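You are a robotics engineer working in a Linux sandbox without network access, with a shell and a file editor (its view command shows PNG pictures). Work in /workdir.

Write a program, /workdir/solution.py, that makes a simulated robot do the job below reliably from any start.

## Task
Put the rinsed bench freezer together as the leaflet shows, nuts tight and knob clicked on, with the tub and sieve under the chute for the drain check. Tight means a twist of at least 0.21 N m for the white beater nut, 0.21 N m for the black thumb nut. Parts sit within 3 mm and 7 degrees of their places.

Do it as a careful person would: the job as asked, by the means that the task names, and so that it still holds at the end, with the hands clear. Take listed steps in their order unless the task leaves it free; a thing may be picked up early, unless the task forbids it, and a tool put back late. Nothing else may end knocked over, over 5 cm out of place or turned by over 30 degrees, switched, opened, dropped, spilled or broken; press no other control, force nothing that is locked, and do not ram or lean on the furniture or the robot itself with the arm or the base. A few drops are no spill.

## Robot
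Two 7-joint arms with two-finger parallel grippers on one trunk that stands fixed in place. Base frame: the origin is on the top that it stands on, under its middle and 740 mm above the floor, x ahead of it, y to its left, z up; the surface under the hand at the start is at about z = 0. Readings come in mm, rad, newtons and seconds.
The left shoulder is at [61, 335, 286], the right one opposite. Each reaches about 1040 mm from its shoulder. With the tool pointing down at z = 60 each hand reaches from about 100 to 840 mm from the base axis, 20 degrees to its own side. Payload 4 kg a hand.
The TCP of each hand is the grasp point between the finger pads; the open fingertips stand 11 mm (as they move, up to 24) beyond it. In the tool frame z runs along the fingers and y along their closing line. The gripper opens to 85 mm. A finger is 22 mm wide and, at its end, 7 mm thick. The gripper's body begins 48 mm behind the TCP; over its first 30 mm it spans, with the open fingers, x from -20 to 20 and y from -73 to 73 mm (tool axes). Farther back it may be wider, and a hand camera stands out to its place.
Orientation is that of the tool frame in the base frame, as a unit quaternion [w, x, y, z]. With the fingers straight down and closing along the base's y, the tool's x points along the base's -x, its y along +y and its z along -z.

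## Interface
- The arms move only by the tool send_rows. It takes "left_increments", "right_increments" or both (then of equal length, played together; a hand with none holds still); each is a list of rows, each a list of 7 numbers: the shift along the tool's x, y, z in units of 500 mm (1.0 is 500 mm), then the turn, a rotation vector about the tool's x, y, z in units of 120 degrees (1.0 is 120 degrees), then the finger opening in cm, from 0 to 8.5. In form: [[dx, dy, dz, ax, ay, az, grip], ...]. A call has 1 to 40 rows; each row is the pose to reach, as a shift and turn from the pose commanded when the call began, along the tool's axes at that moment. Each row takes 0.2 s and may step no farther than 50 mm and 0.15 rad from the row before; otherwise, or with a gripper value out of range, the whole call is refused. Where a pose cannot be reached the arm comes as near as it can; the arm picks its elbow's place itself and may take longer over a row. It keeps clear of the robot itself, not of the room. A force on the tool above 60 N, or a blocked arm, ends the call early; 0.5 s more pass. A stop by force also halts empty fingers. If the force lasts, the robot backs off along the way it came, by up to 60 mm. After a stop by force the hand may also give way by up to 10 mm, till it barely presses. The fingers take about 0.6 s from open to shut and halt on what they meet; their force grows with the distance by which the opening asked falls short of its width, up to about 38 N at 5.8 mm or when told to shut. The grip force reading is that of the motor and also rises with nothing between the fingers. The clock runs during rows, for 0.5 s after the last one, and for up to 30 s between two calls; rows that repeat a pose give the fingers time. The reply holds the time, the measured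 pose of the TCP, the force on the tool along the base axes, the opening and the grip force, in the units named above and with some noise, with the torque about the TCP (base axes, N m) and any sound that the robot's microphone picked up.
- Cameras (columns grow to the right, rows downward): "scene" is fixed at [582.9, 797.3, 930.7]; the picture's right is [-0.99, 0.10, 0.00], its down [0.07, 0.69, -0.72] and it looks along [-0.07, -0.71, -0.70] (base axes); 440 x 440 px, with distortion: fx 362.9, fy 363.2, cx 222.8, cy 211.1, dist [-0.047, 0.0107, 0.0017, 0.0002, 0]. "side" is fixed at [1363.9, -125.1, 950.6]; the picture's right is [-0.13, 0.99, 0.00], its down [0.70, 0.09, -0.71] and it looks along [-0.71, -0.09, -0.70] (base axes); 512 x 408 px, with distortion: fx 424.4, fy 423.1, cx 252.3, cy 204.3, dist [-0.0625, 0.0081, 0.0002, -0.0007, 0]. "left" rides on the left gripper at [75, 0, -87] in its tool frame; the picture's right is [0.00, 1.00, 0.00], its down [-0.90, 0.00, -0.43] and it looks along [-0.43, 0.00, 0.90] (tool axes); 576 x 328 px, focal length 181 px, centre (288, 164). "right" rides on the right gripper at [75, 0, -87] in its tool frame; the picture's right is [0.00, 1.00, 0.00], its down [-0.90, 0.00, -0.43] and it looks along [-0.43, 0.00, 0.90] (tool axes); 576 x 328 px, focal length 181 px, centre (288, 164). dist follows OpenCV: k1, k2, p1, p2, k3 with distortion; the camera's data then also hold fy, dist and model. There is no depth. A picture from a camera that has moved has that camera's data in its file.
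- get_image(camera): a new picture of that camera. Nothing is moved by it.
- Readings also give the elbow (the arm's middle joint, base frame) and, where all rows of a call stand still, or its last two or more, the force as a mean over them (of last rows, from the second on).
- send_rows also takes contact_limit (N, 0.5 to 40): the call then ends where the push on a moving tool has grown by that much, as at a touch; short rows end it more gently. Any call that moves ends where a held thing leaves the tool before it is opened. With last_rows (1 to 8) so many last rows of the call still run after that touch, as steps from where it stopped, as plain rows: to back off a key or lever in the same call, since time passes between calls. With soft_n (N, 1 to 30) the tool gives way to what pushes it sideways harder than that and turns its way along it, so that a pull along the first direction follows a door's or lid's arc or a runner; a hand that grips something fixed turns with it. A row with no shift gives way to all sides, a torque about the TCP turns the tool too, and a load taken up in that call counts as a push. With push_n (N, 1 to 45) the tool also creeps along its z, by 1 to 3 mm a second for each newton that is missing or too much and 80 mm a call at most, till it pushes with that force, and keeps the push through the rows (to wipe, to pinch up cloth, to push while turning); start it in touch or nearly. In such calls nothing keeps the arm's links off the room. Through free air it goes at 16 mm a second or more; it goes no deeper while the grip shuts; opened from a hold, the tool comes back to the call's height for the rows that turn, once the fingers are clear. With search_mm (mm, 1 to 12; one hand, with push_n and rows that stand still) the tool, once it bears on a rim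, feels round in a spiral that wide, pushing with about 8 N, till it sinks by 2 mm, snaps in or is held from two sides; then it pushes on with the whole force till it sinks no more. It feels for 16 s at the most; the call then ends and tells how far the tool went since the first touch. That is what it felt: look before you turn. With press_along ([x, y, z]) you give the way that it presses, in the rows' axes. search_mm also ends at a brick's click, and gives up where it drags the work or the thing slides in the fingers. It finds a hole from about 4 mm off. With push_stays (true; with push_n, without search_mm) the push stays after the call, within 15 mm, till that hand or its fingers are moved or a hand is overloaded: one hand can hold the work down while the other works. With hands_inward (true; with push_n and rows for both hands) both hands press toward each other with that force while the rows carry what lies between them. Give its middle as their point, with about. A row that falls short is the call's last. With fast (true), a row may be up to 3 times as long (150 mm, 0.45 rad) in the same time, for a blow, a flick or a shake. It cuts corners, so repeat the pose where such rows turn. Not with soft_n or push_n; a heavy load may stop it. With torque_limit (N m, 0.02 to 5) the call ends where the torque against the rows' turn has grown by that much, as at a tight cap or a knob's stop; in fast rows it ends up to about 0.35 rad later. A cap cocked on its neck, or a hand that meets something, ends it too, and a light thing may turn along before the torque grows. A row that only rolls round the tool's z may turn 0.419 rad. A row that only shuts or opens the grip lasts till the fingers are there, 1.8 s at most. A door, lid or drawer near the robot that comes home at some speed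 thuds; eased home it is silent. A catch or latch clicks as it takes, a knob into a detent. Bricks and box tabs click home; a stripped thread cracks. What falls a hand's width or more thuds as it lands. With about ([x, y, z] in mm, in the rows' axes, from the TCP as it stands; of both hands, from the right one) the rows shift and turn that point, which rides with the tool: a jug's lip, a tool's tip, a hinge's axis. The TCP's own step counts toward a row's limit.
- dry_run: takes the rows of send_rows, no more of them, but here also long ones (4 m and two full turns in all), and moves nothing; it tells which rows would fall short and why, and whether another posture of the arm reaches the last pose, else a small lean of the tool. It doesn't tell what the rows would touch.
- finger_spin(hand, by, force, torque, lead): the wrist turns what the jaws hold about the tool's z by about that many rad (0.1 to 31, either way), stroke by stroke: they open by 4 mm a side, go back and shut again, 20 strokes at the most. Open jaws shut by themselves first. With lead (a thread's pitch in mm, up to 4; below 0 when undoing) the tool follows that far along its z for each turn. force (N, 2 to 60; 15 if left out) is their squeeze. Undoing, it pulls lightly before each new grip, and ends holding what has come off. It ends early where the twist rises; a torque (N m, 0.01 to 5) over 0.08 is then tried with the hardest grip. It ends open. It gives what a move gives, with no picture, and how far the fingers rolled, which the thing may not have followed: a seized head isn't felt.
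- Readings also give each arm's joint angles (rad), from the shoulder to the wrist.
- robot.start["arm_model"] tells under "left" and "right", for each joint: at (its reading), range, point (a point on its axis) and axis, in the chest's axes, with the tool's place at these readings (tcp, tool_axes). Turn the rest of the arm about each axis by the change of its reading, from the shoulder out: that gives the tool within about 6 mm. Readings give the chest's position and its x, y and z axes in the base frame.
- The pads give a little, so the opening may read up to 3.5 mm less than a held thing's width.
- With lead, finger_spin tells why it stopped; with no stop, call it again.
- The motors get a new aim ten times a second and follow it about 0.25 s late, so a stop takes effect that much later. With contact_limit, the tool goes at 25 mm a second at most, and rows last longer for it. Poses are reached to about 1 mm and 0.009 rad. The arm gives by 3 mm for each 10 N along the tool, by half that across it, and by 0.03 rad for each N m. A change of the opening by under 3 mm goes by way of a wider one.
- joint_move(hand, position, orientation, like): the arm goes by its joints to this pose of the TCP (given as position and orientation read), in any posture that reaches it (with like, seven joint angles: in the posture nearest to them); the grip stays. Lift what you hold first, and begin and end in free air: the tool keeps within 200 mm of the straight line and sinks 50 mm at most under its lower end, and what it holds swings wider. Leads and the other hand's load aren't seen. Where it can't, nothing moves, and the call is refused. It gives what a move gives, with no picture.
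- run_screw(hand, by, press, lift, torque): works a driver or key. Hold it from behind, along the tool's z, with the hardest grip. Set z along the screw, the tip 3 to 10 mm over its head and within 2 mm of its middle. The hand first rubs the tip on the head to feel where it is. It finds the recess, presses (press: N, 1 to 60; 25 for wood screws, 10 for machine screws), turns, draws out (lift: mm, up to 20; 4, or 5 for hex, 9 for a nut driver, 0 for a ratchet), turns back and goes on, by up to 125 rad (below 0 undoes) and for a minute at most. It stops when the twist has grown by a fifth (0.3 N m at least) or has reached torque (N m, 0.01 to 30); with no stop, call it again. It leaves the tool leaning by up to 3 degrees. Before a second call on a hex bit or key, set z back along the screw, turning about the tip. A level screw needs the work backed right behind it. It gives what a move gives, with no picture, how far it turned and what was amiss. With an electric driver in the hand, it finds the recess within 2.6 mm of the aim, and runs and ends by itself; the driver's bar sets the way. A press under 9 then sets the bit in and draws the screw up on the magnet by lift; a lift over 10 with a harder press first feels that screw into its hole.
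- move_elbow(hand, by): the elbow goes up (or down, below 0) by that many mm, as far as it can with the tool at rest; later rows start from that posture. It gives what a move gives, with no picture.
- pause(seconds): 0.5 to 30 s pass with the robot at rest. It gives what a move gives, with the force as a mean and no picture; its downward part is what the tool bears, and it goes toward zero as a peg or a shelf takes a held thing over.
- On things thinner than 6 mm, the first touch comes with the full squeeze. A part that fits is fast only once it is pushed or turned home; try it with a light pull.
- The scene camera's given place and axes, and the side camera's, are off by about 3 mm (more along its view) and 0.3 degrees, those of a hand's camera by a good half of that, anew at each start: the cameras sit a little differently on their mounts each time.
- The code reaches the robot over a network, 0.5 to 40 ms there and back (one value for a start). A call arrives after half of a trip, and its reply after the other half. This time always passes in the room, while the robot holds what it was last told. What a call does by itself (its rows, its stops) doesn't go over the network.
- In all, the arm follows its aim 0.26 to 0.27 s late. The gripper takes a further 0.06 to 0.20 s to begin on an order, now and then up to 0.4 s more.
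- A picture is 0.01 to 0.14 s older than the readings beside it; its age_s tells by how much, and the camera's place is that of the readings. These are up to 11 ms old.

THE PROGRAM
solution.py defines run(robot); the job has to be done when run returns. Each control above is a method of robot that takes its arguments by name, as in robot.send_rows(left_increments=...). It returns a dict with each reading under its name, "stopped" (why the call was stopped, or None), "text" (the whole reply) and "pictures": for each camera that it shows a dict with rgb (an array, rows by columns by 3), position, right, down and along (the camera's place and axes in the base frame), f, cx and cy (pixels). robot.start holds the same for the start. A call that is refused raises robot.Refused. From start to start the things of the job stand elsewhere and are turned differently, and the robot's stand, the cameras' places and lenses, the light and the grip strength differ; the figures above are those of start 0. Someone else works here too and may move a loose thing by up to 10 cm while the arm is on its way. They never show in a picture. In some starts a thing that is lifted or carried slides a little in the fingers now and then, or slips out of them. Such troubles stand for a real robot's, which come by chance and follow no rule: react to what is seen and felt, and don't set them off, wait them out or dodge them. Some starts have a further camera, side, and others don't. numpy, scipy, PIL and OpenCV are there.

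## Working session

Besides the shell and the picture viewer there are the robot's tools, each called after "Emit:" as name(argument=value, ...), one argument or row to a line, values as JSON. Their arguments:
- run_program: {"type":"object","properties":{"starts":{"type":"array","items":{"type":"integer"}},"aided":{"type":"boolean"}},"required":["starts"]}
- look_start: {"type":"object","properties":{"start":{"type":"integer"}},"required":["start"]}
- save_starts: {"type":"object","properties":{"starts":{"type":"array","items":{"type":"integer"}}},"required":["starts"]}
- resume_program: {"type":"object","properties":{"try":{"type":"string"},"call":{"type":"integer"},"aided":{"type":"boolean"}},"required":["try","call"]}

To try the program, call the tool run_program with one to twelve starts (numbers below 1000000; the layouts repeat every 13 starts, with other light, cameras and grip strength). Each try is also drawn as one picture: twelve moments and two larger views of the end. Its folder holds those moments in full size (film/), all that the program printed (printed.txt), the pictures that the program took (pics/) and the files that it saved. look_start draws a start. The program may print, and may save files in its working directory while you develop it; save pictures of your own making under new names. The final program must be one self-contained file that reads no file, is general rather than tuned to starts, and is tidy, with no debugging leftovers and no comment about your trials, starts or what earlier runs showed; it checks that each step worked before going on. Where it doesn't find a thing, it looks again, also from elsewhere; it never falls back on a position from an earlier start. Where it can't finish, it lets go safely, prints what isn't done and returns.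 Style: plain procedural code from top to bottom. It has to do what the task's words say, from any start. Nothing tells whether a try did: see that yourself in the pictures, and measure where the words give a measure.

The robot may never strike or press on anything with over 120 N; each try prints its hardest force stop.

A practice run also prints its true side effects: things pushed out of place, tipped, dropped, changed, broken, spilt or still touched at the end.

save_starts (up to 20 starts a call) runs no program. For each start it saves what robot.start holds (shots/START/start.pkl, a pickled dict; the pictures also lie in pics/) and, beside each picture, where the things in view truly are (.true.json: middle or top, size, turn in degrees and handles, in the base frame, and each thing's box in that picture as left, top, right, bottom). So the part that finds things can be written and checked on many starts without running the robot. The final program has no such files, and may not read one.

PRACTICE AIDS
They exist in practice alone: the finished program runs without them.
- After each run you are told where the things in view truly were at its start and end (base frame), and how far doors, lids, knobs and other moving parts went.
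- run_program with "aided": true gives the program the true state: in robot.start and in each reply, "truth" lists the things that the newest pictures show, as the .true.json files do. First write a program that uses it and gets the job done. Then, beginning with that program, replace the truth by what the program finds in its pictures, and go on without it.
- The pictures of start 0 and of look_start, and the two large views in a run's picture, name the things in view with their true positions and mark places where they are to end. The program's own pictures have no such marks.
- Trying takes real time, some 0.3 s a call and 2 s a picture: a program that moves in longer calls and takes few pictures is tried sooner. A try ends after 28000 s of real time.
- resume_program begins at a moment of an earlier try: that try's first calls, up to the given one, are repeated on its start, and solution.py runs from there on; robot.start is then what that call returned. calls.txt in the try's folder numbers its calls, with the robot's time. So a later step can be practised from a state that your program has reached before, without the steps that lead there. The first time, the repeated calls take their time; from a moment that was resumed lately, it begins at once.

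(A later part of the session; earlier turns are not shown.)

```bash
cd /workdir && cat src/30_vision.py src/35_find.py
```

```text
# ---------------------------------------------------------------- pictures

mounts = {}  # hand: the step from its camera's given place to its true one
TRIALS = np.random.default_rng(0).uniform(-1, 1, (4000, 9))


def view_of(camera, picture):
    """A picture with its camera's pose and lens."""
    pose = at(*picture['position'])
    axes = np.array([picture['right'], picture['down'], picture['along']]).T
    pose[:3, :3] = Rotation.from_matrix(axes).as_matrix()
    return {'camera': camera, 'pose': pose, 'image': cv2.GaussianBlur(np.float32(picture['rgb']), (0, 0), 0.5),
            'focal': np.array([picture['f'], picture.get('fy', picture['f'])]),
            'centre': np.array([picture['cx'], picture['cy']]) - 0.5,
            'bend': picture.get('dist', [0, 0])[:2], 'free': np.ones(picture['rgb'].shape[:2], np.uint8)}


def hand_view(hand, picture):
    """The same for a hand's camera, with its mount corrected and the fingers masked out."""
    view = view_of(hand, picture)
    view['pose'] = view['pose'] @ moved(mounts[hand])
    for prism in hand_shape(width(hand))[:10]:
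        corners = project(view, apply(tool(hand), hull_points([prism], 100)))
        cv2.fillConvexPoly(view['free'], cv2.convexHull(corners.clip(-3000, 3000).round().astype(np.int32)), 0)
    view['free'] = cv2.erode(view['free'], np.ones((5, 5), np.uint8), borderValue=0)
    return view


def look(hand):
    call('pause', seconds=0.5)
    return hand_view(hand, call('get_image', camera=hand)['pictures'][hand])


def project(view, points):
    local = apply(inv(view['pose']), points)
    flat = local[..., :2] / np.maximum(local[..., 2:], 1)
    square = np.minimum((flat ** 2).sum(-1, keepdims=True), 2)
    return flat * (1 + view['bend'][0] * square + view['bend'][1] * square ** 2) * view['focal'] + view['centre']


def sample(image, pixels, mode=cv2.INTER_LINEAR):
    """The image at a table of pixel positions; 0 outside of it."""
    return cv2.remap(image, pixels.clip(-9, 9999).astype(np.float32), None, mode)


def hidden(eye, points, things):
    """Which points the given things hide from the eye."""
    way = eye - points
    way /= norm(way, axis=1, keepdims=True)
    rays = points[:, None] + way[:, None] * (1.5 * 1.13 ** np.arange(44))[:, None]
    blocked = np.zeros(rays.shape[:2], bool)
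    for name, pose in things.items():
        shape, local = shape_of(name), apply(inv(pose), rays)
        near = (norm(local[..., :2], axis=2) < radius_of(shape)) & (local[..., 2] < shape[:, 7].max())
        blocked[near] |= distance(shape, local[near]) < -0.1
    return blocked.any(1)


def edges_seen(view, name, pose):
    """Rows of point and direction, in the thing's frame, on those of its edges that a view shows."""
    shape = shape_of(name)
    eye = apply(inv(pose), view['pose'][:3, 3])
    rows = []
    for index, prism in enumerate(shape):
        x, y, half_x, half_y, radius, wall, foot, top, edges = prism
        spacing = np.clip((half_x + half_y + radius) / 12, 1.5, 8)
        found = [outline(prism, inset, top, spacing, spacing) for inset in (0, wall) if edges and inset < SOLID]
        if edges == ALL:
            found.append(outline(prism, 0, foot, spacing, spacing))
            across = np.array([y - eye[1], eye[0] - x]) * radius / max(1, np.hypot(y - eye[1], eye[0] - x))
            posts = [across, -across] if radius else [(i * half_x, j * half_y) for i in (1, -1) for j in (1, -1)]
            if top - foot > 11:
                found += [segment((x + i, y + j, foot), (x + i, y + j, top), 3, 3) for i, j in posts]
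        for part in found:
            rows.append(part[distance(np.delete(shape, index, 0), part[:, :3]) > 0.3] if len(shape) > 1 else part)
    rows = np.vstack(rows)
    points = apply(pose, rows[:, :3])
    free = sample(view['free'], project(view, points)[None], cv2.INTER_NEAREST)[0] > 0
    return rows[free & ~hidden(view['pose'][:3, 3], points, {**places, name: pose})]


def contrast_across(view, pose, edges, reach):
    """For each edge point its normal in the picture and the colour step at quarter pixels along it."""
    pixels = project(view, apply(pose, edges[:, :3]))
    along = project(view, apply(pose, edges[:, :3] + 0.1 * edges[:, 3:])) - pixels
    along /= norm(along, axis=1, keepdims=True) + 1e-9
    normals = along[:, ::-1] * [-1, 1]
    lines = pixels[:, None] + normals[:, None] * (np.arange(-4 * reach - 2, 4 * reach + 3) / 4)[:, None]
    colours = sum(sample(view['image'], lines + k * along[:, None], cv2.INTER_CUBIC) for k in (-0.8, 0, 0.8)) / 3
    return normals, norm(colours[:, 4:] - colours[:, :-4], axis=2) / np.sqrt(colours[:, 2:-2].mean(2).clip(20) / 128)


def match_edges(name, scene, spread):
    """Fits a thing's edges to pictures.

    scene(values) gives the views and the thing's pose; spread says how far each value may be from 0.
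    Returns the values and the share of the edges that were found where they should be.
    """
    spread = np.array(spread, float)
    values = np.zeros(len(spread))
    for stage in range(5):
        views, pose = scene(values)
        if stage in (0, 2):
            edges = [edges_seen(view, name, pose) for view in views]
            used = [k for k in range(len(views)) if len(edges[k]) > 5]
            if not used:
                return values, 0.0

        def pixels(trial):
            cameras, place = scene(trial)
            return np.vstack([project(cameras[k], apply(place, edges[k][:, :3])) for k in used])

        reach = (16, 5, 3, 2, 2)[stage]
        normals, contrast = map(np.vstack, zip(*(contrast_across(views[k], pose, edges[k], reach) for k in used)))
        now = pixels(values)
        slopes = np.array([((pixels(values + 0.01 * unit) - now) * normals).sum(1) / 0.01
                           for unit in np.eye(len(values))]).T
        each = np.arange(len(slopes))
        if stage < 2:
            trials = TRIALS[:, :len(values)] * spread * (1, 0.25)[stage] * (np.arange(len(TRIALS)) > 0)[:, None]
            gain = cv2.GaussianBlur(np.sqrt(contrast.clip(0, 60)), (0, 1), (3, 1.5)[stage])
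            some = each[::len(each) // 400 + 1]
            index = (4 * (trials @ slopes[some].T + reach)).round().astype(int).clip(0, 8 * reach)
            doubt = 1 - 0.02 * (((values + trials) / spread) ** 2).sum(1)
            values = values + trials[(gain[some, index].mean(1) * doubt).argmax()]
            continue
        offsets = np.arange(1, 8 * reach) / 4 - reach
        peaks = (contrast[:, 1:-1] >= contrast[:, 2:]) & (contrast[:, 1:-1] > contrast[:, :-2])
        best = (peaks * np.sqrt(contrast[:, 1:-1]) * np.exp(-2 * (offsets / reach) ** 2)).argmax(1)
        left, peak, right = (contrast[each, best + k] for k in range(3))
        shifts = offsets[best] + np.clip((left - right) / np.minimum(left - 2 * peak + right, -1e-6), -2, 2) / 8
        strength = np.clip((peak - 5) / 15, 0, 1) * peaks[each, best]
        prior, change = 1 / spread ** 2, np.zeros(len(values))
        for scale in (1.0, 0.7, 0.5, 0.4, 0.3, 0.3):
            weights = strength / (1 + ((shifts - slopes @ change) / scale) ** 2)
            change = np.linalg.solve(slopes.T @ (slopes * weights[:, None]) + np.diag(prior),
                                     slopes.T @ (weights * shifts) - prior * values)
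        values = values + change
    return values, float((strength * np.exp(-((shifts - slopes @ change) / 0.8) ** 2)).mean())


def refine(name, views, pose, spread, frame=None):
    """The pose near the given one that fits the views, and how well; spread goes by the frame's axes."""
    frame = pose if frame is None else frame

    def scene(values):
        return views, frame @ moved(values) @ inv(frame) @ pose

    values, quality = match_edges(name, scene, np.maximum(spread, 0.01))
    return scene(values)[1], quality


def calibrate(views, pose):
    """The freezer's pose and the step that corrects the camera's mount, from views of its top."""
    def scene(values):
        return ([{**view, 'pose': view['pose'] @ moved(values[3:])} for view in views],
                pose @ at(values[0], values[1], 0, values[2]))

    values, quality = match_edges('freezer', scene, [4, 4, 1.5, 3, 3, 3, 0.3, 0.3, 0.3])
    return scene(values)[1], values[3:], quality


# ---------------------------------------------------------------- finding things
# A pattern lists patches that have a colour (weight above 0) or lack it, each at its prism's top.


def round_pattern(colour, radius, bore, z):
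    """A ring or disc of one colour with the green table round it."""
    return [(colour, 1, [disc(radius - 1, 0, z, bore=bore)]), ('green', -1, [disc(radius - 1, 0, z, bore=bore)]),
            ('green', 1, [disc(radius + 11, 0, z, bore=radius + 4)])]


PATTERNS = {
    'freezer': [
        ('blue', 1.5, [box(-136, -96, -92, 92, 0, 168)]),
        ('blue', -1, [box(-88, 90, -106, 106, 0, 168), box(-160, -72, -115, 115, 0, 168, wall=16)]),
        ('green', -2, [box(-145, 90, -106, 106, 0, 168)]),
        ('green', 0.5, [box(-175, 120, -135, 135, 0, 168, wall=20)])],
    'leaflet': [
        ('white', 1, [box(-30, -4, -205, 205, 0, 15)]), ('green', -1, [box(-30, -4, -205, 205, 0, 15)]),
        ('green', 0.7, [box(6, 30, -205, 205, 0, 15)]), ('green', 0.3, pair(box(-30, 0, 222, 245, 0, 15), 'y'))],
    'gasket': [('blue', 2, [disc(76, 0, 10, bore=70)]), ('blue', -2, [disc(62, 0, 10), disc(95, 0, 10, bore=84)])],
    'pan': [
        ('black', 1, [box(-50, 50, -60, 60, 0, 20)]), ('green', -1, [box(-50, 50, -60, 60, 0, 20, wall=8)]),
        ('green', 1, [box(-64, 64, -74, 74, 0, 20, wall=8)])],
    'rack': [
        ('white', 1, [box(-142, 33, -23, 23, 0, 8, wall=10)]), ('green', -1, [box(-142, 33, -23, 23, 0, 8)]),
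        ('green', 0.7, [box(-157, 48, -38, 38, 0, 8, wall=9)]),
        ('yellow', 0.6, [box(-73, -61, -5, 5, 0, 66), box(-127, -115, -5, 5, 0, 66)])],
    'scraper': [('yellow', 2, [box(-11, 3, -5, 5, 0, 66)]), ('yellow', -2, [box(-24, 16, -18, 18, 0, 66, wall=6)])],
    'gate': [('green', -1, [box(-19, 19, -5, 5, 0, 88)]), ('steel', 2, [box(-19, 19, -5, 5, 0, 88)])],
    'lid': [
        ('steel', 1, [disc(75, 0, 6)]), ('green', -1, [disc(75, 0, 6)]), ('green', 1, [disc(95, 0, 6, bore=83)]),
        ('green', -0.5, pair(disc(12, 0, 6, x=91, y=-20), 'x')), ('black', 0.3, [disc(20, 0, 24, y=36.6)])],
    'tub': round_pattern('white', 46.1, 41, 53) + [('green', -0.5, [disc(38, 0, 53)])],
    'knob': round_pattern('red', 12.8, 0, 23),
    'seal': round_pattern('orange', 12.6, 8, 12),
    'cover': round_pattern('black', 29.4, 0, 8),
    'sieve': round_pattern('steel', 48.5, 40, 31) + [
        ('black', 0.5, [box(62, 115, -5, 5, 0, 35)]), ('green', -0.5, [box(62, 115, -5, 5, 0, 35)])],
    'hopper': round_pattern('white', 29.2, 24, 58) + [('green', -0.5, [disc(22, 0, 58)])],
    'guard': round_pattern('steel', 25, 19, 5) + [('green', -0.5, [disc(5, 0, 5)])],
    'beater': [
        ('green', -2.2, [box(-9, 9, -11, 11, 0, 52)]),
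        ('green', -1.8, pair(box(36, 48, -6, 6, 0, 40), 'x')), ('green', -1.5, pair(box(-2, 2, 16, 52, 0, 24), 'y')),
        ('green', 2.5, [box(14 * i, 40 * i, 17 * j, 45 * j, 0, 24) for i in (1, -1) for j in (1, -1)])],
    'white nut': round_pattern('white', 13.7, 4, 18),
    'black nut': round_pattern('black', 13.6, 0, 18),
    'chute': [
        ('steel', 0.5, [box(-21, 21, -22, 22, 0, 15)]), ('green', -1, [box(-21, 21, -22, 22, 0, 15)]),
        ('green', -1, pair(disc(6.5, 0, 26, x=32, y=16.3), 'x')),
        ('green', 1.5, [*pair(box(28, 38, -24, 3, 0, 15), 'x'), *pair(box(-30, 30, 30, 38, 0, 15), 'y')])],
}
IN_RACK = {'scraper': (-63.4, -117.4), 'gate': (0,)}  # kind: its slots along the rack
tints = {}  # camera: the table's colour in its pictures


def colours_of(view):
    """For each pixel, how far it is of each colour; the green table sets the white balance."""
    if 'colours' not in view:
        image = view['image']
        red, green, blue = image.transpose(2, 0, 1)
        table = (green > 1.15 * red) & (green > 1.08 * blue) & (green > 50) & (view['free'] > 0)
        if table.mean() > 0.04 or view['camera'] not in tints:
            tints[view['camera']] = np.median(image[table], 0) if table.any() else np.array([108, 150, 122])
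        red, green, blue = (image / tints[view['camera']] * [0.72, 1, 0.81]).astype(np.float32).transpose(2, 0, 1)

        def over(value, low, high):
            return np.clip((value - low) / (high - low), 0, 1)

        brightest = np.maximum(np.maximum(red, green), blue)
        warm = over((red - blue) / (red + 0.1), 0.25, 0.5)
        hue = (green - blue) / np.maximum(red - blue, 0.05)
        greenness = over((green - red) / (green + 0.1), 0.08, 0.17) * over((green - blue) / (green + 0.1), 0, 0.09)
        bluish = over((blue - red) / (blue + 0.1), 0.25, 0.45) * over(blue / (green + 0.01), 1.05, 1.25)
        grey = (1 - greenness) * (1 - warm) * (1 - bluish)
        view['colours'] = {
            'green': greenness, 'blue': bluish, 'red': warm * over(hue, 0.16, 0.08),
            'orange': warm * over(hue, 0.08, 0.16) * over(hue, 0.6, 0.45), 'yellow': warm * over(hue, 0.45, 0.6),
            'black': grey * over(brightest, 0.7, 0.5), 'steel': grey * over(brightest, 0.45, 0.7),
            'white': grey * over(np.minimum(red, blue), 0.8, 1.1)}
    return view['colours']


def plan_view(views, colour, z, corner, cells, size):
    """How far each cell of a level grid at the height z has a colour in the views that show it."""
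    rows, columns = np.mgrid[:cells, :cells]
    points = np.dstack([corner[0] + size * columns, corner[1] + size * rows, z + 0 * rows])
    total, count = np.zeros((2, cells, cells), np.float32)
    for view in views:
        eye, pixels = view['pose'][:3, 3], project(view, points)
        free = sample(view['free'], pixels, cv2.INTER_NEAREST)
        if 'freezer' in places and z < 160:
            body = apply(places['freezer'], hull_points(SHAPES['freezer'][:1], 300))
            shadow = eye + (body - eye) * (eye[2] - z) / np.maximum(eye[2] - np.maximum(body[:, 2:], z), 20)
            shadow = np.vstack([shadow, body])[:, :2]
            cv2.fillConvexPoly(free, cv2.convexHull(((shadow - corner) / size).round().astype(np.int32)), 0)
        weight = free * ((eye[2] - z) / norm(points - eye, axis=2)) ** 4
        total += weight * sample(colours_of(view)[colour], pixels)
        count += weight
    return total / (count + 0.005)


def candidates(name, views, centre, span, count):
    """The poses within span of the centre where a thing's pattern fits best, with their scores."""
    pattern = [(colour, weight, np.array(prisms, float)) for colour, weight, prisms in PATTERNS[kind_of(name)]]
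    radius = max(radius_of(prisms) for _, _, prisms in pattern)
    size = np.clip(radius / 20, 2.5, 7)
    corner, cells = np.asarray(centre[:2]) - span - radius, int(2 * (span + radius) / size)
    taken = np.zeros((cells, cells), np.uint8)
    for other, pose in places.items():
        if other != name and (other != 'rack' or kind_of(name) not in IN_RACK):
            for prism in shape_of(other):
                rim = apply(pose, outline(prism, 0, prism[7], 6)[:, :3])[:, :2]
                rim = ((rim - corner) / size).round().astype(np.int32)
                cv2.polylines(taken, [rim], True, 1, int(8 / size))
                if other != 'gasket':
                    cv2.fillPoly(taken, [rim], 1)
    plans = {(colour, z): np.where(taken, 0.7 * (colour == 'green'), plan_view(views, colour, z, corner, cells, size))
             for colour, z in {(colour, prisms[0, 7]) for colour, _, prisms in pattern}}
    half = int(radius / size) + 1
    rows, columns = np.mgrid[-half:half + 1, -half:half + 1] * size
    stencil = np.dstack([columns, rows, 0 * rows])
    yaws = np.arange(0, PERIODS.get(kind_of(name), 1), np.degrees(1.6 * size / radius))
    best, turned = np.full((cells, cells), -9.0), np.zeros((cells, cells))
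    for yaw in yaws:
        score = 0
        for colour, weight, prisms in pattern:
            mask = np.clip(0.5 - side_distance(prisms, apply(at(yaw=-yaw), stencil)).min(2) / size, 0, 1)
            score = score + cv2.filter2D(np.float32(plans[colour, prisms[0, 7]]), -1, weight * mask / mask.sum(),
                                         borderType=cv2.BORDER_CONSTANT)
        turned[score > best] = yaw
        best = np.maximum(best, score)
    found = []
    for _ in range(count):
        row, column = np.unravel_index(best.argmax(), best.shape)
        found.append((at(corner[0] + size * column, corner[1] + size * row, 0, turned[row, column]), best.max()))
        cv2.circle(best, (int(column), int(row)), int(max(16, radius / 4) / size), -9, -1)
    return found


def settle(name, views, pose, play):
    """Fits a thing that stands level, and at most play mm from this pose, to its nearest views."""
    views = sorted(views, key=lambda view: norm(view['pose'][:3, 3] - pose[:3, 3]))[:3]
    turn = min(12, np.degrees(play / radius_of(shape_of(name))))
    turn *= kind_of(name) in PERIODS and kind_of(name) not in IN_RACK
    return refine(name, views, pose, [play, play, 0, 0, 0, turn])


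def find(name, views, centre, span):
    """A thing's pose on the table within span of the centre, or None."""
    if name == 'leaflet':
        pose, score = candidates(name, views, apply(places['freezer'], [-140, -400, 0]), 200, 1)[0]
        return pose if score > 1.4 else None
    if kind_of(name) in IN_RACK:
        racks = [places['rack'], places['rack'] @ at(-109, yaw=180)] if 'rack' in places else []
        slots = [rack @ at(x, 0, 8, yaw) for rack in racks for x in IN_RACK[kind_of(name)] for yaw in (0, 180)]
        fits = [settle(name, views, slot, 2.5) for slot in slots
                if all(other == 'rack' or gap(slot, pose)[0] > 25 for other, pose in places.items())]
        pose, quality = max(fits, key=lambda fit: fit[1], default=(None, 0))
        return pose if quality > 0.3 else None
    fits = [settle(name, views, pose, 6) + (score,) for pose, score in candidates(name, views, centre, span, 3)]
    pose, quality, score = max(fits, key=lambda fit: fit[1] + fit[2])
    return pose if quality > 0.3 and quality + score > 1.85 else None


def take_stock(names, views, centre, span):
    """Finds these things anew; the plainest come first, so that they cannot pass for the others."""
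    for name in names:
        places.pop(name, None)
    for name in sorted(names, key=lambda name: list(PATTERNS).index(kind_of(name))):
        pose = find(name, views, centre, span)
        if pose is not None:
            places[name] = pose
```

```bash
cd /workdir && cat src/40_plan.py src/50_survey.py
```

```text
# ---------------------------------------------------------------- grips and where the parts go

# kind: its grips, each as width between the pads, greatest lean of the hand, x, y, height of the
# fingertips, height of the middle of the gripped band, directions of the camera's side
GRIPS = {
    'gasket': [(7.5, 0, 72.9, 0, 4, 7, (90, 270))],
    'seal': [(23.5, 0, 0, 0, 3, 7.5, (0,))],
    'beater': [(26.8, 20, 0, 0, 32, 42, (0, 180))],
    'scraper': [(12, 30, -4, 0, 48, 57, (0, 180))],
    'white nut': [(27.4, 0, 0, 0, 4, 11, (0,))],
    'lid': [(42, 20, 0, 36.6, 8.5, 16, range(0, 360, 30))],
    'black nut': [(27.6, 0, 0, 0, 4, 11, (0,))],
    'hopper': [(57, 30, 0, 0, 32, 45, (0,))],
    'guard': [(11.5, 10, 0, 0, 9, 16, (0,))],
    'cover': [(17, 20, 0, 0, 10.5, 18, (0,))],
    'gate': [(12, 20, 0, 0, 77, 82, (0, 180))],
    'knob': [(26.5, 20, 0, 0, 5, 13, (0,))],
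    'pan': [(3, 20, 50.7, 0, 10.5, 15, (90, 270)), (3, 20, 0, 60.6, 10.5, 15, (0, 180))],
    'tub': [(5, 20, 42.5, 0, 36, 45, (90, 270))],
    'sieve': [(13.6, 30, 66, 0, 22, 31.5, (0, 180))],
    'chute': [(46, 40, 0, -4, 10, 19, (90, 270))],
}
# Further grips that only serve to bring a thing out into the open.
SPARE_GRIPS = {
    'seal': [(23.5, 30, 0, 0, 2, 8, (0,))],
    'white nut': [(27.4, 30, 0, 0, 3, 11, (0,))],
    'black nut': [(27.6, 30, 0, 0, 3, 11, (0,))],
    'guard': [(11.5, 30, 0, 0, 8, 16, (0,))],
    'sieve': [(8.8, 10, 44.1 * np.cos(np.radians(turn)), 44.1 * np.sin(np.radians(turn)), 23, 29.7,
               (turn + 90, turn - 90)) for turn in range(60, 301, 40)],
}
TUB_TAPER = 9.0
# kind: the turn after which a thing that is not round looks the same
PERIODS = {'freezer': 360, 'leaflet': 360, 'rack': 360, 'scraper': 360, 'lid': 360, 'sieve': 360,
           'chute': 360, 'beater': 180, 'gate': 180, 'pan': 180}
# kind: its seats in the freezer's frame, the height from which it is lowered, and how far over the
# seat it may be let go
SEATS = {
    'gasket': ([at(z=168)], 184, 6),
    'seal': ([at(z=95)], 184, 6),
    'beater': ([at(z=98, yaw=90)], 184, 4),
    'scraper': ([at(0, 48.3, 101.5, 90), at(0, -48.3, 101.5, -90)], 184, 4),
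    'white nut': ([at(z=155)], 184, 3.5),
    'lid': ([at(z=178, yaw=90)], 208, 4),
    'black nut': ([at(19.7, -91, 189.6), at(19.7, 91, 189.6)], 208, 4),
    'hopper': ([at(-36.3, 0, 186)], 210, 4),
    'guard': ([at(-36.3, 0, 218)], 252, 4),
    'cover': ([at(-36.3, 0, 238)], 254, 3),
    'gate': ([at(113, 0, 90, 90)], 176, 4),
    'knob': ([at(113, 0, 178)], 200, 4),
    'pan': ([at(192, 0, 4)], 24, 3),
    'tub': ([at(192, 0, 8)], 32, 3.5),
    'sieve': ([at(191.7, 0, 35, 90)], 70, 4),
    'chute': ([at(147.5, 0, 71, 90)], 96, 4),
}
fitted = {}  # part: the plan by which it came into its seat


def grips_of(name, spare):
    """Each way to hold a thing: what it costs, its width, and the tool's pose in the thing's frame."""
    spots = [(0, spot) for spot in GRIPS[kind_of(name)]]
    spots += [(1, spot) for spot in SPARE_GRIPS.get(kind_of(name), []) if spare]
    found = []
    for cost, (across, most, x, y, low, middle, yaws) in spots:
        for lean in range(-most, most + 1, 5 if kind_of(name) == 'scraper' else 10):
            beyond = (middle - low - 11 * abs(np.sin(np.radians(lean)))) / np.cos(np.radians(lean))
            leaned = DOWN @ moved([0, 0, 0, 0, lean, 0]) @ at(z=beyond - tip_of(across))
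            wall = moved([x, y, middle, 0, TUB_TAPER * (name == 'tub'), 0])
            found += [(cost + abs(lean) / 10, across, wall @ at(yaw=yaw) @ leaned) for yaw in yaws]
    return sorted(found, key=lambda grip: grip[0])


def likenesses(name, pose):
    """The poses in which a thing lies just the same."""
    return [pose @ at(yaw=yaw) for yaw in range(0, 360, PERIODS.get(kind_of(name), 15))]


def clearance(points, things):
    least = 99.0
    for name, pose in things.items():
        shape, local = shape_of(name), apply(inv(pose), points)
        local = local[(norm(local[:, :2], axis=1) < radius_of(shape) + 15) & (local[:, 2] < shape[:, 7].max() + 15)]
        if len(local):
            least = min(least, distance(shape, local).min())
    return least


def best_stance(hand, name, poses, grip, choices, rise, bound):
    """The cheapest way for the hand to come down by rise to a grip on the thing in one of the poses.

    Returns the cost, the thing's pose and one of the choices of opening; the pose is None if none will do.
    """
    others = {other: pose for other, pose in places.items() if other != name}
    options = []
    for pose in poses:
        stretch = max(strain(hand, pose @ grip), strain(hand, raised(pose @ grip, rise)))
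        roll = roll_of(hand, pose @ grip)
        if stretch <= 0 and abs(roll) <= ROLL:
            options.append(((roll / 120) ** 2 + max(0, stretch + 15) / 20, pose))
    best = bound, None, None
    for cost, pose in sorted(options, key=lambda option: option[0]):
        for opening in choices:
            base = cost + (choices[0] - opening) / 12
            if base >= best[0]:
                break
            points = apply(pose @ grip, hull_points(hand_shape(opening), 7))
            path = np.vstack([points + [0, 0, lift] for lift in np.linspace(0, rise, 4)])
            room = clearance(path, others)
            total = base + max(0, 10 - room) ** 2 / 15
            if room > 0.5 and total < best[0] and clearance(path, {name: pose}) > 0.5:
                best = total, pose, opening
    return best


def plan_transfer(name, source, goals, rise, spare=False):
    """The hand, grip and stances that best bring a thing to one of that hand's goals, or None."""
    best, plan = 99.0, None
    for awkward, across, grip in grips_of(name, spare):
        for hand in HANDS:
            cost = awkward + 0.3 * (hand == 'left')
            extra, start, opening = best_stance(
                hand, name, likenesses(name, source), grip, (min(OPEN, across + 22), across + 11), 35, best - cost)
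            if start is None:
                continue
            ends = [pose for goal in goals[hand] for pose in likenesses(name, goal)]
            more, end, parting = best_stance(hand, name, ends, grip, (across + 9, across + 6), rise, best - cost - extra)
            if end is not None:
                best = cost + extra + more
                plan = {'name': name, 'hand': hand, 'grip': grip, 'across': across, 'start': start,
                        'opening': opening, 'end': end, 'parting': parting, 'cost': best}
    return plan


def plan_fitting(name, source):
    """A plan that brings a part from the source to a free seat, or None."""
    seats, entry, slack = SEATS[kind_of(name)]
    seats = [seat for seat in seats if not any(np.allclose(seat, plan['seat']) for plan in fitted.values())]
    goals = {hand: [freezer[hand] @ raised(seat, slack) for seat in seats] for hand in HANDS}
    plan = plan_transfer(name, source, goals, entry - seats[0][2, 3] - slack)
    if plan:
        plan['end'] = raised(plan['end'], -slack)
        plan['seat'] = min(seats, key=lambda seat: gap(freezer[plan['hand']] @ seat, plan['end'])[0])
    return plan


def free_spots(name, near):
    """Bare places on the table with room for a thing, the nearest first."""
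    room = radius_of(shape_of(name)) + 20
    spots = job['bare'][job['bare'][:, 3] > room, :3]
    for other, pose in places.items():
        if other != name:
            tall = shape_of(other)[:, 7].max() > 120
            spots = spots[side_distance(shape_of(other), apply(inv(pose), spots)).min(1) > room + 30 * tall]
    spots = spots[np.argsort(norm(spots - near, axis=1))]
    while len(spots):
        yield spots[0]
        spots = spots[norm(spots - spots[0], axis=1) > 70]


def plan_aside(name):
    """A plan that puts a part on a bare place from which it can be fitted, or None."""
    source, plans = places[name], []
    for spot in free_spots(name, source[:3, 3]):
        for turn in (0, 45, -45, 90, -90, 135, -135, 180) if kind_of(name) in PERIODS else (0,):
            goal = at(*spot, yaw_of(source) + turn)
            plan = plan_transfer(name, source, dict.fromkeys(HANDS, [goal]), 35, spare=True)
            onward = plan and plan_fitting(name, goal)
            if onward:
                plans.append((plan['cost'] + onward['cost'] + gap(source, goal)[0] / 200, plan))
        if len(plans) > 9:
            break
    return min(plans, key=lambda option: option[0])[1] if plans else None


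def lying_on(name):
    """The loose parts that would be lifted along with this one."""
    points = apply(places[name], hull_points(shape_of(name), 4))
    path = np.vstack([points + [0, 0, lift] for lift in (6, 15, 30)])
    return [other for other in places if kind_of(other) in SEATS and other != name and other not in fitted
            and clearance(path, {other: places[other]}) < 0]


# ---------------------------------------------------------------- the first look round

PARTS = ['gasket', 'seal', 'beater', 'scraper 1', 'scraper 2', 'white nut', 'lid', 'black nut 1', 'black nut 2',
         'hopper', 'guard', 'cover', 'gate', 'knob', 'pan', 'tub', 'sieve', 'chute']  # in the leaflet's order
freezer = {}  # hand: the freezer's pose as that hand measures it
missed = {}  # part: the point at which it went missing
LOOKOUTS = [(-20, -430), (170, -450), (200, -210), (-20, -210), (260, 0),
            (170, 450), (-60, 450), (-60, 220), (-230, 130), (190, 210)]  # camera places, freezer's frame


def overhead(hand, point, height=330.0):
    """A pose that holds the camera as nearly over a point as the arm allows."""
    head = heading(hand, point)
    radius = np.clip(norm(point[:2] - shoulder(hand)[:2]) - 60, 260, 640)
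    return within_reach(hand, at(*shoulder(hand)[:2], height, head) @ at(radius) @ DOWN)


def hand_for(point):
    """The arm that is best placed to work over a point."""
    return min(HANDS, key=lambda hand: abs(norm(point[:2] - shoulder(hand)[:2]) - 400))


def find_freezer(views):
    fits = [refine('freezer', views, pose, [20, 20, 0, 0, 0, 6]) + (score,)
            for pose, score in candidates('freezer', views, (400, 0), 550, 3)]
    pose, quality, score = max(fits, key=lambda fit: fit[1] + fit[2] / 3)
    return pose if quality > 0.4 and score > 0.9 else None


def look_over_table(hand):
    """Views of the part of the table that this hand is best placed for."""
    views = []
    for point in apply(places['freezer'], np.c_[LOOKOUTS, np.zeros(len(LOOKOUTS))]):
        if hand_for(point) == hand:
            travel(hand, overhead(hand, point))
            views.append(look(hand))
    return views


def measure_freezer(hand, views):
    """Measures the freezer from close by, and with that corrects the hand's camera and these views."""
    pose, close = places['freezer'], []
    for roll in (-100, 0, 100):
        yaw = heading(hand, pose[:3, 3]) + roll
        travel(hand, within_reach(hand, at(*pose[:2, 3], 250, yaw) @ at(-45) @ DOWN))
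        close.append(look(hand))
    freezer[hand] = refine('freezer', close, pose, [12, 12, 0, 0, 0, 3])[0]
    for _ in range(2):
        freezer[hand], step, quality = calibrate(close + views, freezer[hand])
        mounts[hand] = step_of(moved(mounts[hand]) @ moved(step))
        for view in close + views:
            view['pose'] = view['pose'] @ moved(step)
    if quality < 0.3:
        raise Trouble(f"the {hand} hand's camera does not show the freezer as it should be")
    places['freezer'] = freezer['right']


def map_table(views):
    """Finds all that is still loose, and notes for each spot of the table how much bare room it has."""
    centre = places['freezer'][:3, 3]
    take_stock(['leaflet', 'rack'] + [name for name in PARTS if name not in fitted], views, centre, 700)
    green = plan_view(views, 'green', 0, centre[:2] - 700, 140, 10) > 0.7
    room = 10 * cv2.distanceTransform(np.uint8(green), cv2.DIST_L2, 5)
    rows, columns = np.nonzero(green)
    job['bare'] = np.c_[centre[0] - 700 + 10 * columns, centre[1] - 700 + 10 * rows, 0 * rows, room[green]]


def survey():
    """Finds the freezer, calibrates both hand cameras on it and finds the parts."""
    for hand in HANDS:
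        aims[hand], openings[hand], mounts[hand] = tool(hand), OPEN, np.zeros(6)
    places['stand'] = at()
    views = [hand_view(camera, picture) if camera in HANDS else view_of(camera, picture)
             for camera, picture in job['pictures'].items()]
    for hand, side in zip(HANDS, (-1, 1)):
        straighten(hand, at(*shoulder(hand)[:2] + [380, side * 150], 360, side * 20) @ DOWN)
        views.append(look(hand))
    pose = find_freezer(views)
    for hand, x, y in (('right', 400, -200), ('left', 400, 100), ('right', 500, -550), ('left', 500, 500)):
        if pose is None:
            travel(hand, overhead(hand, np.array([x, y]), 400))
            views += [look(hand), view_of('scene', call('get_image', camera='scene')['pictures']['scene'])]
            pose = find_freezer(views)
    if pose is None:
        raise Trouble('the freezer is not to be seen')
    places['freezer'] = pose
    table = []
    for hand in HANDS:
        views = look_over_table(hand)
        measure_freezer(hand, views)
        table += views
    map_table(table)


def seek(name):
    """Finds a part that is not where it was: first round the place where it went missing, then anywhere."""
    if name in missed:
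        near = missed.pop(name)
        hand, views = hand_for(near), []
        for shift in ([0, 0, 0], [70, 70, 0], [-70, -70, 0]):
            travel(hand, overhead(hand, near + shift))
            views.append(look(hand))
            racked = [other for other in PARTS if kind_of(other) in IN_RACK and other not in fitted]
            take_stock(['rack'] + racked if name in racked else [name], views, near, 220)
            if name in places:
                return
    map_table([view for hand in HANDS for view in look_over_table(hand)])
    if name not in places:
        raise Trouble(f'the {name} is not to be seen')
```

```bash
cd /workdir && cat src/60_handle.py src/70_run.py dev_head.py; cat tools/ev.py tools/lib.py; ls runs tools
```

```text
# ---------------------------------------------------------------- handling one part

TWIST = 0.3  # N m, to which the nuts are tightened
PITCH = 1.0  # of their threads


def vantage(hand, pose, point, height):
    """The tool pose, turned like the given one, that holds the camera at this height over a point."""
    pose = pose.copy()
    pose[:3, 3] += np.r_[point[:2], point[2] + height] - apply(pose, CAMERA)
    pose = within_reach(hand, pose)
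    return within_reach(hand, raised(pose, max(0, lift_needed(apply(pose, body_points(hand)), 15))))


def glide(hand, pose, limit):
    """Moves gently to the pose. Returns whether the hand met something on the way."""
    aims[hand] = tool(hand)
    ended = move(hand, pose, contact_limit=limit)
    check_hold(hand)
    return ended is not None


def check_hold(hand):
    if hand in held and width(hand) < job['gripped'] - 2.5:
        name = held.pop(hand)[0]
        missed[name] = tool(hand)[:3, 3]
        raise Trouble(f'the {name} has slipped out of the fingers')


def load_pose(hand):
    return tool(hand) @ held[hand][1]


def pick_up(plan):
    """Looks at the part from close by, grips it and lifts it clear."""
    name, hand, grip, start = plan['name'], plan['hand'], plan['grip'], plan['start']
    openings[hand] = plan['opening']
    top = shape_of(name)[:, 7].max()
    travel(hand, vantage(hand, start @ grip, apply(start, [0, 0, top]), 135))
    pose, quality = settle(name, [look(hand)], start, 8)
    if quality < 0.35 or gap(pose, start)[0] > 8:
        missed[name] = places.pop(name)[:3, 3]
        raise Trouble(f'the {name} is not where it was')
    places[name] = pose
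    over = top - apply(grip, [0, 0, tip_of(plan['opening'])])[2] + 16
    travel(hand, raised(pose @ grip, over))
    if glide(hand, pose @ grip, 6):
        missed[name] = places.pop(name)[:3, 3]
        raise Trouble(f'the fingers met something on their way to the {name}')
    set_fingers(hand, 0)
    del places[name]
    if abs(width(hand) - plan['across']) > min(3, plan['across'] / 2):
        missed[name] = pose[:3, 3]
        raise Trouble(f'the fingers did not shut on the {name} as they should')
    miss = inv(tool(hand)) @ pose @ grip
    miss[1, 3] = 0
    held[hand], job['gripped'] = (name, miss @ inv(grip)), width(hand)
    plan['sighted'] = sight_load(hand)
    move(hand, raised(aims[hand], 30), step=12)
    check_hold(hand)


def sight_load(hand):
    """How the held part seems to lie off its supposed pose, as a step along the tool's axes, and how surely."""
    name, grip = held[hand]
    view, pads = look(hand), tool(hand) @ at(z=15)
    pose, quality = refine(name, [view], load_pose(hand), [3, 0.7, 6, 1, 8, 1], pads)
    return step_of(inv(pads) @ pose @ inv(load_pose(hand)) @ pads), quality


def carry(plan, pose):
    """Takes the held part to a pose in free air and looks how it lies in the fingers."""
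    hand = plan['hand']
    travel(hand, pose @ inv(held[hand][1]))
    check_hold(hand)
    step, quality = sight_load(hand)
    name, grip = held[hand]
    if radius_of(shape_of(name)) > 40 and quality > 0.35:
        held[hand] = name, at(z=15) @ moved(step * [1, 1, 0, 0, 0, 1]) @ at(z=-15) @ grip


def let_go(plan):
    """Opens the fingers and takes them straight up."""
    hand = plan['hand']
    places[plan['name']] = load_pose(hand)
    del held[hand]
    set_fingers(hand, plan['parting'])
    glide(hand, raised(tool(hand), 20), 8)


def set_down(plan, pose):
    """Stands the held part on the table."""
    hand = plan['hand']
    carry(plan, raised(pose, 30))
    glide(hand, raised(pose, -8) @ inv(held[hand][1]), 4)
    let_go(plan)
    places[plan['name']] = at(*places[plan['name']][:2, 3], pose[2, 3], yaw_of(pose))


def set_aside(name):
    plan = plan_aside(name)
    if plan is None:
        raise Trouble(f'no grip gets the {name} out from where it lies')
    job['plan'] = plan
    pick_up(plan)
    set_down(plan, plan['end'])


def press(hand, force, **options):
    """Pushes the held part straight down. Returns the reply."""
    reply = call('send_rows', **increments(hand, [aims[hand]] * (2 if options else 8)), push_n=force,
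                 press_along=[*map(float, -aims[hand][2, :3])], **options)
    aims[hand] = tool(hand)
    check_hold(hand)
    return reply


def insert(plan):
    """Lowers the held part into its seat, feeling for the way where it bears on a rim."""
    name, hand, seat = plan['name'], plan['hand'], plan['end']
    _, entry, slack = SEATS[kind_of(name)]
    above = raised(seat, entry - seat[2, 3])
    # The chute has to pass in under the knob.
    carry(plan, above @ at(y=-22) if name == 'chute' else raised(above, 8))

    def short():
        return load_pose(hand)[2, 3] - seat[2, 3]

    for x, y in ((0, 0), (2, 0), (-2, 0), (0, 2), (0, -2)):
        glide(hand, at(x, y) @ above @ inv(held[hand][1]), 5)
        glide(hand, at(x, y) @ raised(seat, -6) @ inv(held[hand][1]), 5)
        for _ in range(2):
            if short() > slack:
                press(hand, 8, search_mm=3)
            if short() > slack:
                glide(hand, raised(tool(hand), -short() - 6), 5)
        if short() <= slack:
            return
        glide(hand, raised(tool(hand), entry - load_pose(hand)[2, 3]), 15)
    raise Trouble(f'the {name} does not go into its seat')


def press_gasket(plan):
    """Presses the gasket down round the neck with the shut fingers."""
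    hand = plan['hand']
    openings[hand] = 0
    for turn in (30, 150, 270):
        point = apply(freezer[hand] @ at(yaw=turn), [73, 0, 178 + tip_of(0)])
        pose = at(*point, heading(hand, point)) @ DOWN
        travel(hand, raised(pose, 14))
        glide(hand, raised(pose, -5), 8)
        if tool(hand)[2, 3] - point[2] > 2.5:
            press(hand, 8, search_mm=3)
        glide(hand, raised(tool(hand), 12), 8)


def inspect(plan):
    """Looks whether the part sits in its seat."""
    name, hand = plan['name'], plan['hand']
    move(hand, within_reach(hand, raised(aims[hand], max(30, SEATS[kind_of(name)][1] - plan['end'][2, 3] - 10))))
    pose, quality = refine(name, [look(hand)], plan['end'], [3, 3, 2, 1.5, 1.5, 3 * (kind_of(name) in PERIODS)])
    places[name] = plan['end']
    fitted[name] = plan


def spin(hand, turns):
    """Screws down the nut between the fingers by so many turns at most. Returns its turns and if it is tight."""
    done, tight = 0.0, False
    for _ in range(8):
        if not tight and turns - done > 0.05:
            reply = call('finger_spin', hand=hand, by=min(31, 2 * np.pi * (turns - done)), force=25,
                         torque=TWIST, lead=PITCH)
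            done += abs(reply['fingers rolled']) / (2 * np.pi)
            tight = 'twist' in (reply['stopped'] or '')
    aims[hand], openings[hand] = tool(hand), width(hand)
    return done, tight


def screw_on(plan, turns):
    hand, name = plan['hand'], plan['name']
    grip = held.pop(hand)[1]
    done, tight = spin(hand, turns)
    plan['end'] = raised(plan['end'], -done * PITCH)
    places[name] = plan['end']
    glide(hand, raised(tool(hand), 20), 8)
    return tight


def tighten(plan):
    """Grips a nut that is on its thread anew and turns it till it is tight."""
    hand, name = plan['hand'], plan['name']
    openings[hand] = plan['across'] + 12
    travel(hand, raised(plan['end'] @ plan['grip'], 30))
    glide(hand, plan['end'] @ plan['grip'], 6)
    done, tight = spin(hand, 6)
    plan['end'] = raised(plan['end'], -done * PITCH)
    glide(hand, raised(tool(hand), 20), 8)
    if not tight:
        raise Trouble(f'the {name} does not get tight')


def recover():
    """After a step went wrong: puts back what is held and takes the hands up."""
    for hand in HANDS:
        aims[hand] = tool(hand)
    plan = job['plan']
    hand = plan['hand']
    try:
        check_hold(hand)
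        if hand in held:
            set_down(plan, plan['start'])
    except Trouble as trouble:
        print(f'Also: {trouble}')
    if hand not in held:
        set_fingers(hand, min(OPEN, max(width(hand) + 8, plan['parting'])))
        glide(hand, raised(tool(hand), 40), 10)


def fit(name):
    """Fetches a part and puts it into its seat."""
    for _ in range(7):
        try:
            if name not in places:
                seek(name)
            for other in lying_on(name):
                set_aside(other)
            plan = plan_fitting(name, places[name])
            if plan is None:
                set_aside(name)
                continue
            job['plan'] = plan
            pick_up(plan)
            job['snapped'] = False
            insert(plan)
            if name == 'knob' and not job['snapped']:
                press(plan['hand'], 20)
            if 'nut' in name:
                screw_on(plan, 4.5 if name == 'black nut 1' else 10)
            else:
                let_go(plan)
            if name == 'gasket':
                press_gasket(plan)
            inspect(plan)
            return
        except Trouble as trouble:
            print(f'Trying again: {trouble}')
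            recover()
    raise Trouble(f'the {name} could not be fitted')


# ---------------------------------------------------------------- the job

def run(robot):
    job.update(robot.start, robot=robot)
    try:
        survey()
        for name in PARTS:
            fit(name)
            if name == 'black nut 2':
                tighten(fitted['black nut 1'])
                tighten(fitted['black nut 2'])
        print('The freezer is put together.')
    except Trouble as trouble:
        print(f'Stopped: {trouble}. Not done:', ', '.join(name for name in PARTS if name not in fitted))
    for hand in HANDS:
        park(hand)
import pickle, time, sys, os
np.set_printoptions(suppress=True, precision=1, linewidth=200)
SKIP_SPIN = False
RESUME = None
ONLY = None
LOG = open('log.txt', 'w')
def log(*a):
    print(f"[{COUNT[0]} {job['time_s']:.0f}s]", *[round(float(x), 2) if isinstance(x, (float, np.floating)) else x for x in a], file=LOG, flush=True)
_print = print
def print(*a, **k):
    _print(*a, **k)
    if 'file' not in k: log('PRINT', *a)
NAMES = {'shaft seal': 'seal', 'lid gasket': 'gasket', 'small beater': 'beater', 'barrel lid': 'lid', 'feed hopper': 'hopper', 'finger guard': 'guard', 'hopper cover': 'cover', 'outlet gate': 'gate', 'drip pan': 'pan', 'drain tub': 'tub', 'small sieve': 'sieve', 'outlet chute': 'chute', 'white beater nut': 'white nut', 'black thumb nut': 'black nut', 'scraper': 'scraper', 'red knob': 'knob'}
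def extra(reply):
    return ' / '.join(l for l in reply['text'].split('\n') if l and not l.startswith(('left_', 'right_', 'chest', 'time_s', 'left joints', 'right joints', 'stopped', 'picture', 'Picture')))
COUNT = [0]; META = []
def who(depth=2):
    f = sys._getframe(depth); out = []
    while f and len(out) < 3:
        if f.f_code.co_name not in ('call', 'move', '<listcomp>', 'wrapped', 'look', 'refine'): out.append(f.f_code.co_name)
        f = f.f_back
    return '<'.join(out)
_call = call
def call(control, **arguments):
    COUNT[0] += 1
    reply = _call(control, **arguments)
    hand = arguments.get('hand') or ('left' if 'left_increments' in arguments else 'right' if 'right_increments' in arguments else None)
    if hand:
        opts = {k: v for k, v in arguments.items() if k in ('contact_limit', 'push_n', 'search_mm', 'by')}
        load = ''
        if hand in held and hand in freezer:
            P = inv(freezer[hand]) @ load_pose(hand); load = f'load {P[:3, 3]} t{tilt_of(P):.0f}'
        log('   .', who(), hand[0], control[:6], opts or '', np.array(job[hand + '_position']), 'w', width(hand), 'F', np.array(job[hand + '_wrist_force']), load, (reply['stopped'] or '')[:130], extra(reply)[:200])
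    return reply
def truth_near(name, P):
    c = apply(P, [34.5 * (name == 'sieve'), 0, (shape_of(name)[:, 7].max()) / 2])
    T = [t for t in job.get('truth') or [] if NAMES.get(t['name']) == kind_of(name)]
    if not T: return ''
    t = min(T, key=lambda t: norm(c - t['centre']))
    return f"TRUE-est {np.array(t['centre']) - c} tilt {t['tilt']}" + (f" yaw {(t['yaw'] - yaw_of(P) + 90) % 180 - 90:.0f}" if kind_of(name) in PERIODS else '')
_look = look
def look(hand):
    v = _look(hand)
    META.append(dict(n=COUNT[0], hand=hand, who=who(), view={k: x for k, x in v.items() if k not in ('image', 'free')}, tool=tool(hand), width=width(hand), held=dict(held), places=dict(places), truth=job.get('truth'), name=job.get('plan', {}).get('name')))
    pickle.dump(META, open('meta.pkl', 'wb'))
    return v
_refine = refine
def refine(name, views, pose, spread, frame=None):
    new, q = _refine(name, views, pose, spread, frame)
    w = who()
    if 'find' not in w and 'freezer' not in w:
        fr = pose if frame is None else frame
        log('  FIT', name, w, step_of(inv(fr) @ new @ inv(pose) @ fr), q, truth_near(name, new if 'pick_up' in w and 'sight' not in w else pose))
    return new, q
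_take_stock = take_stock
def take_stock(names, *a):
    _take_stock(names, *a); log('STOCK', [(n, step_of(places[n])[[0, 1, 5]].round() if n in places else None) for n in names])
_pick_up = pick_up
def pick_up(plan):
    h = plan['hand']; log('PICK', plan['name'], h, 'lean', round(tilt_of(plan['grip'] @ DOWN)), 'rolls', round(roll_of(h, plan['start'] @ plan['grip'])), round(roll_of(h, plan['end'] @ plan['grip'])), 'open', plan['opening'], plan['parting'], plan['start'][:3, 3], '->', plan['end'][:3, 3])
    _pick_up(plan)
def save_state(tag):
    pickle.dump(dict(places=places, freezer=freezer, mounts=mounts, tints=tints, held=held, openings=openings, aims=aims, fitted=fitted, missed=missed, job={k: job[k] for k in ('arm_model', 'bare', 'plan') if k in job}), open(f'state_{COUNT[0]}.pkl', 'wb')); log('STATE', COUNT[0], tag)
_survey = survey
def survey():
    if RESUME:
        s = pickle.load(open(f'/workdir/runs/{RESUME[0]}/state_{RESUME[1]}.pkl', 'rb')); COUNT[0] = RESUME[1]
        for k, v in s.items(): globals()[k].update(v)
        call('pause', seconds=0.5)
    else:
        _survey(); log('FREEZER', step_of(freezer['right']), step_of(freezer['left'])); save_state('survey')
_fit = fit
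def fit(name):
    if name in fitted or (ONLY and name not in ONLY): return
    _fit(name); save_state(name)
_spin = spin
def spin(hand, turns):
    if SKIP_SPIN:
        set_fingers(hand, 40); return 0.0, True
    r = _spin(hand, turns); log('SPIN', r); return r
_tighten = tighten
def tighten(plan):
    if not SKIP_SPIN and not (RESUME and 'hopper' in fitted): _tighten(plan)
import sys,re,glob
# prints the lines round troubles, compactly
def short(l):
    l=re.sub(r'stopped in row (\d+) \((\w+) hand\): ',r'STOP\1 ',l); l=l.replace('the force on the tool changed by as much as was asked','touch')
    l=re.sub(r'; the commanded.*?(one|line|lin|$)','',l); l=l.replace('send_r ','').replace("{'contact_limit': ",'{').replace('sight_load','sight')
    l=re.sub(r'<fit(<fit)?','',l); l=re.sub(r' +',' ',l); l=l.replace('[ ','[').replace(' ]',']').replace('pick_up<pick_up','pick'); return l.rstrip()[:W]
W=200
if __name__=='__main__':
    run,a,b=sys.argv[1],int(sys.argv[2]),int(sys.argv[3])
    for l in open(glob.glob(f'/workdir/runs/*{run}/log.txt')[-1]):
        m=re.match(r'\[(\d+) ',l)
        if m and a<=int(m[1])<=b and (len(sys.argv)<5 or re.search(sys.argv[4],l)): print(short(l))
import sys,time,pickle,glob,json,os
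sys.path.insert(0,'/workdir/tools')
for _f in sorted(glob.glob('/workdir/src/[0-8]*.py')): exec(compile(open(_f).read(),_f,'exec'))
np.set_printoptions(suppress=True,precision=2,linewidth=160)
from geo import grid
def overlay(view,name,pose,size=360,r=None,gamma=.75):
    E=edges_seen(view,name,pose);c=project(view,apply(pose,hull_points(shape_of(name),20)))
    mid=(c.max(0)+c.min(0))/2;r=r or (c.max(0)-c.min(0)).max()/2+8
    s=size/(2*r);A=np.array([[s,0,size/2-s*mid[0]],[0,s,size/2-s*mid[1]]])
    im=cv2.warpAffine(view['image'],A,(size,size),flags=cv2.INTER_CUBIC).clip(0,255);im=(255*(im/255.)**gamma).astype(np.uint8)
    for p in project(view,apply(pose,E[:,:3]))@A[:,:2].T+A[:,2]:
        if np.abs(p).max()<1e4: cv2.circle(im,(int(p[0]*16),int(p[1]*16)),16,(255,0,255),-1,cv2.LINE_AA,4)
    return im
PAL={'green':(0,110,0),'blue':(0,0,255),'red':(255,0,0),'orange':(255,140,0),'yellow':(255,255,0),'black':(110,0,110),'steel':(120,120,120),'white':(135,135,135)}
def classes(v):
    return (sum(m[...,None]*np.array(PAL[k]) for k,m in colours_of(v).items()).clip(0,255)*(0.3+0.7*v['free'][...,None])).astype(np.uint8)
def loads(n, run='009'):
    S=pickle.load(open(f'/workdir/runs/{run}_start{n}/survey.pkl','rb'))
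    for v in S['table']+S['close']: v['image']=v['image'].astype(np.float32); v.pop('colours',None)
    return S
def mosaic(views,z,corner,shape,size):
    rows, columns = np.mgrid[:shape[0], :shape[1]]
    points = np.dstack([corner[0] + size * rows, corner[1] + size * columns, z + 0 * rows])
    best=np.zeros(shape); out=np.zeros(shape+(3,),np.float32)
    for v in views:
        eye=v['pose'][:3,3]; px=project(v,points); w=sample(v['free'],px,cv2.INTER_NEAREST)*(eye[2]-z)/norm(points-eye,axis=2)
        out[w>best]=sample(v['image'],px,cv2.INTER_CUBIC)[w>best]; best=np.maximum(best,w)
    return (255*(out.clip(0,255)/255)**.8).astype(np.uint8)
NAMES = {'shaft seal': 'seal', 'lid gasket': 'gasket', 'small beater': 'beater', 'barrel lid': 'lid', 'feed hopper': 'hopper', 'finger guard': 'guard', 'hopper cover': 'cover', 'outlet gate': 'gate', 'drip pan': 'pan', 'drain tub': 'tub', 'small sieve': 'sieve', 'outlet chute': 'chute', 'white beater nut': 'white nut', 'black thumb nut': 'black nut', 'scraper': 'scraper', 'red knob': 'knob'}
def truth_of(n):
    out={}; seen=set()
    for f in [f for m in range(n%13,33,13) for f in glob.glob(f'/workdir/shots/{m}/pics/*.true.json') if m==n]:
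        for t in json.load(open(f))['things']:
            key=(t['name'],tuple(t['centre']))
            k=NAMES.get(t['name'])
            if key in seen: continue
            seen.add(key)
            if k is None: continue
            P = at(*t['centre'][:2], 8 if k in ('scraper', 'gate') else 0, t['yaw'])
            if k == 'sieve': P = P @ at(-34.5)
            if k in ('scraper', 'black nut'): k += ' 2' if k + ' 1' in out else ' 1'
            out[k] = P
    if 'gate' in out: out['rack'] = raised(out['gate'], -8)
    return out
runs:
002_start4
003_start0
004_start0
005_start7
007_start7
008_start7
009_start0
009_start1
009_start3
009_start4
009_start5
009_start8
010_start7
011_start7
012_start7
013_start7
014_start0
014_start3
014_start5
015_start10
015_start11
015_start12
015_start14
015_start16
015_start18
015_start2
015_start20
015_start4
015_start6
015_start8
015_start9

tools:
ev.py
geo.py
kept.py
lib.py
lib0.py
meas.py
montage.py
```

```bash
cd /workdir && for s in 11 16; do echo == $s; grep -n "PRINT\|STATE.*cover" runs/015_start$s/log.txt | cut -c1-150; done; nproc; free -g
```

```text
== 11
86:[124 216s] PRINT Trying again: the beater is not where it was
264:[323 507s] STATE 323 cover
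310:[370 731s] PRINT Trying again: the gate does not go into its seat
324:[384 752s] PRINT Trying again: the fingers did not shut on the gate as they should
335:[395 768s] PRINT Trying again: the fingers did not shut on the gate as they should
346:[406 783s] PRINT Trying again: the fingers did not shut on the gate as they should
357:[417 799s] PRINT Trying again: the fingers did not shut on the gate as they should
368:[428 814s] PRINT Trying again: the fingers did not shut on the gate as they should
379:[439 830s] PRINT Trying again: the fingers did not shut on the gate as they should
382:[441 833s] PRINT Stopped: the gate could not be fitted. Not done: gate, knob, pan, tub, sieve, chute
== 16
269:[330 501s] STATE 330 cover
274:[334 512s] PRINT Trying again: the gate is not where it was
282:[342 524s] PRINT Trying again: the gate is not where it was
332:[394 753s] PRINT Trying again: the gate does not go into its seat
346:[408 774s] PRINT Trying again: the fingers did not shut on the gate as they should
357:[419 791s] PRINT Trying again: the fingers did not shut on the gate as they should
365:[427 802s] PRINT Trying again: the gate is not where it was
376:[438 818s] PRINT Trying again: the fingers did not shut on the gate as they should
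379:[440 822s] PRINT Stopped: the gate could not be fitted. Not done: gate, knob, pan, tub, sieve, chute
2
               total        used        free      shared  buff/cache   available
Mem:               3           0           3           0           0           3
Swap:              0           0           0
```

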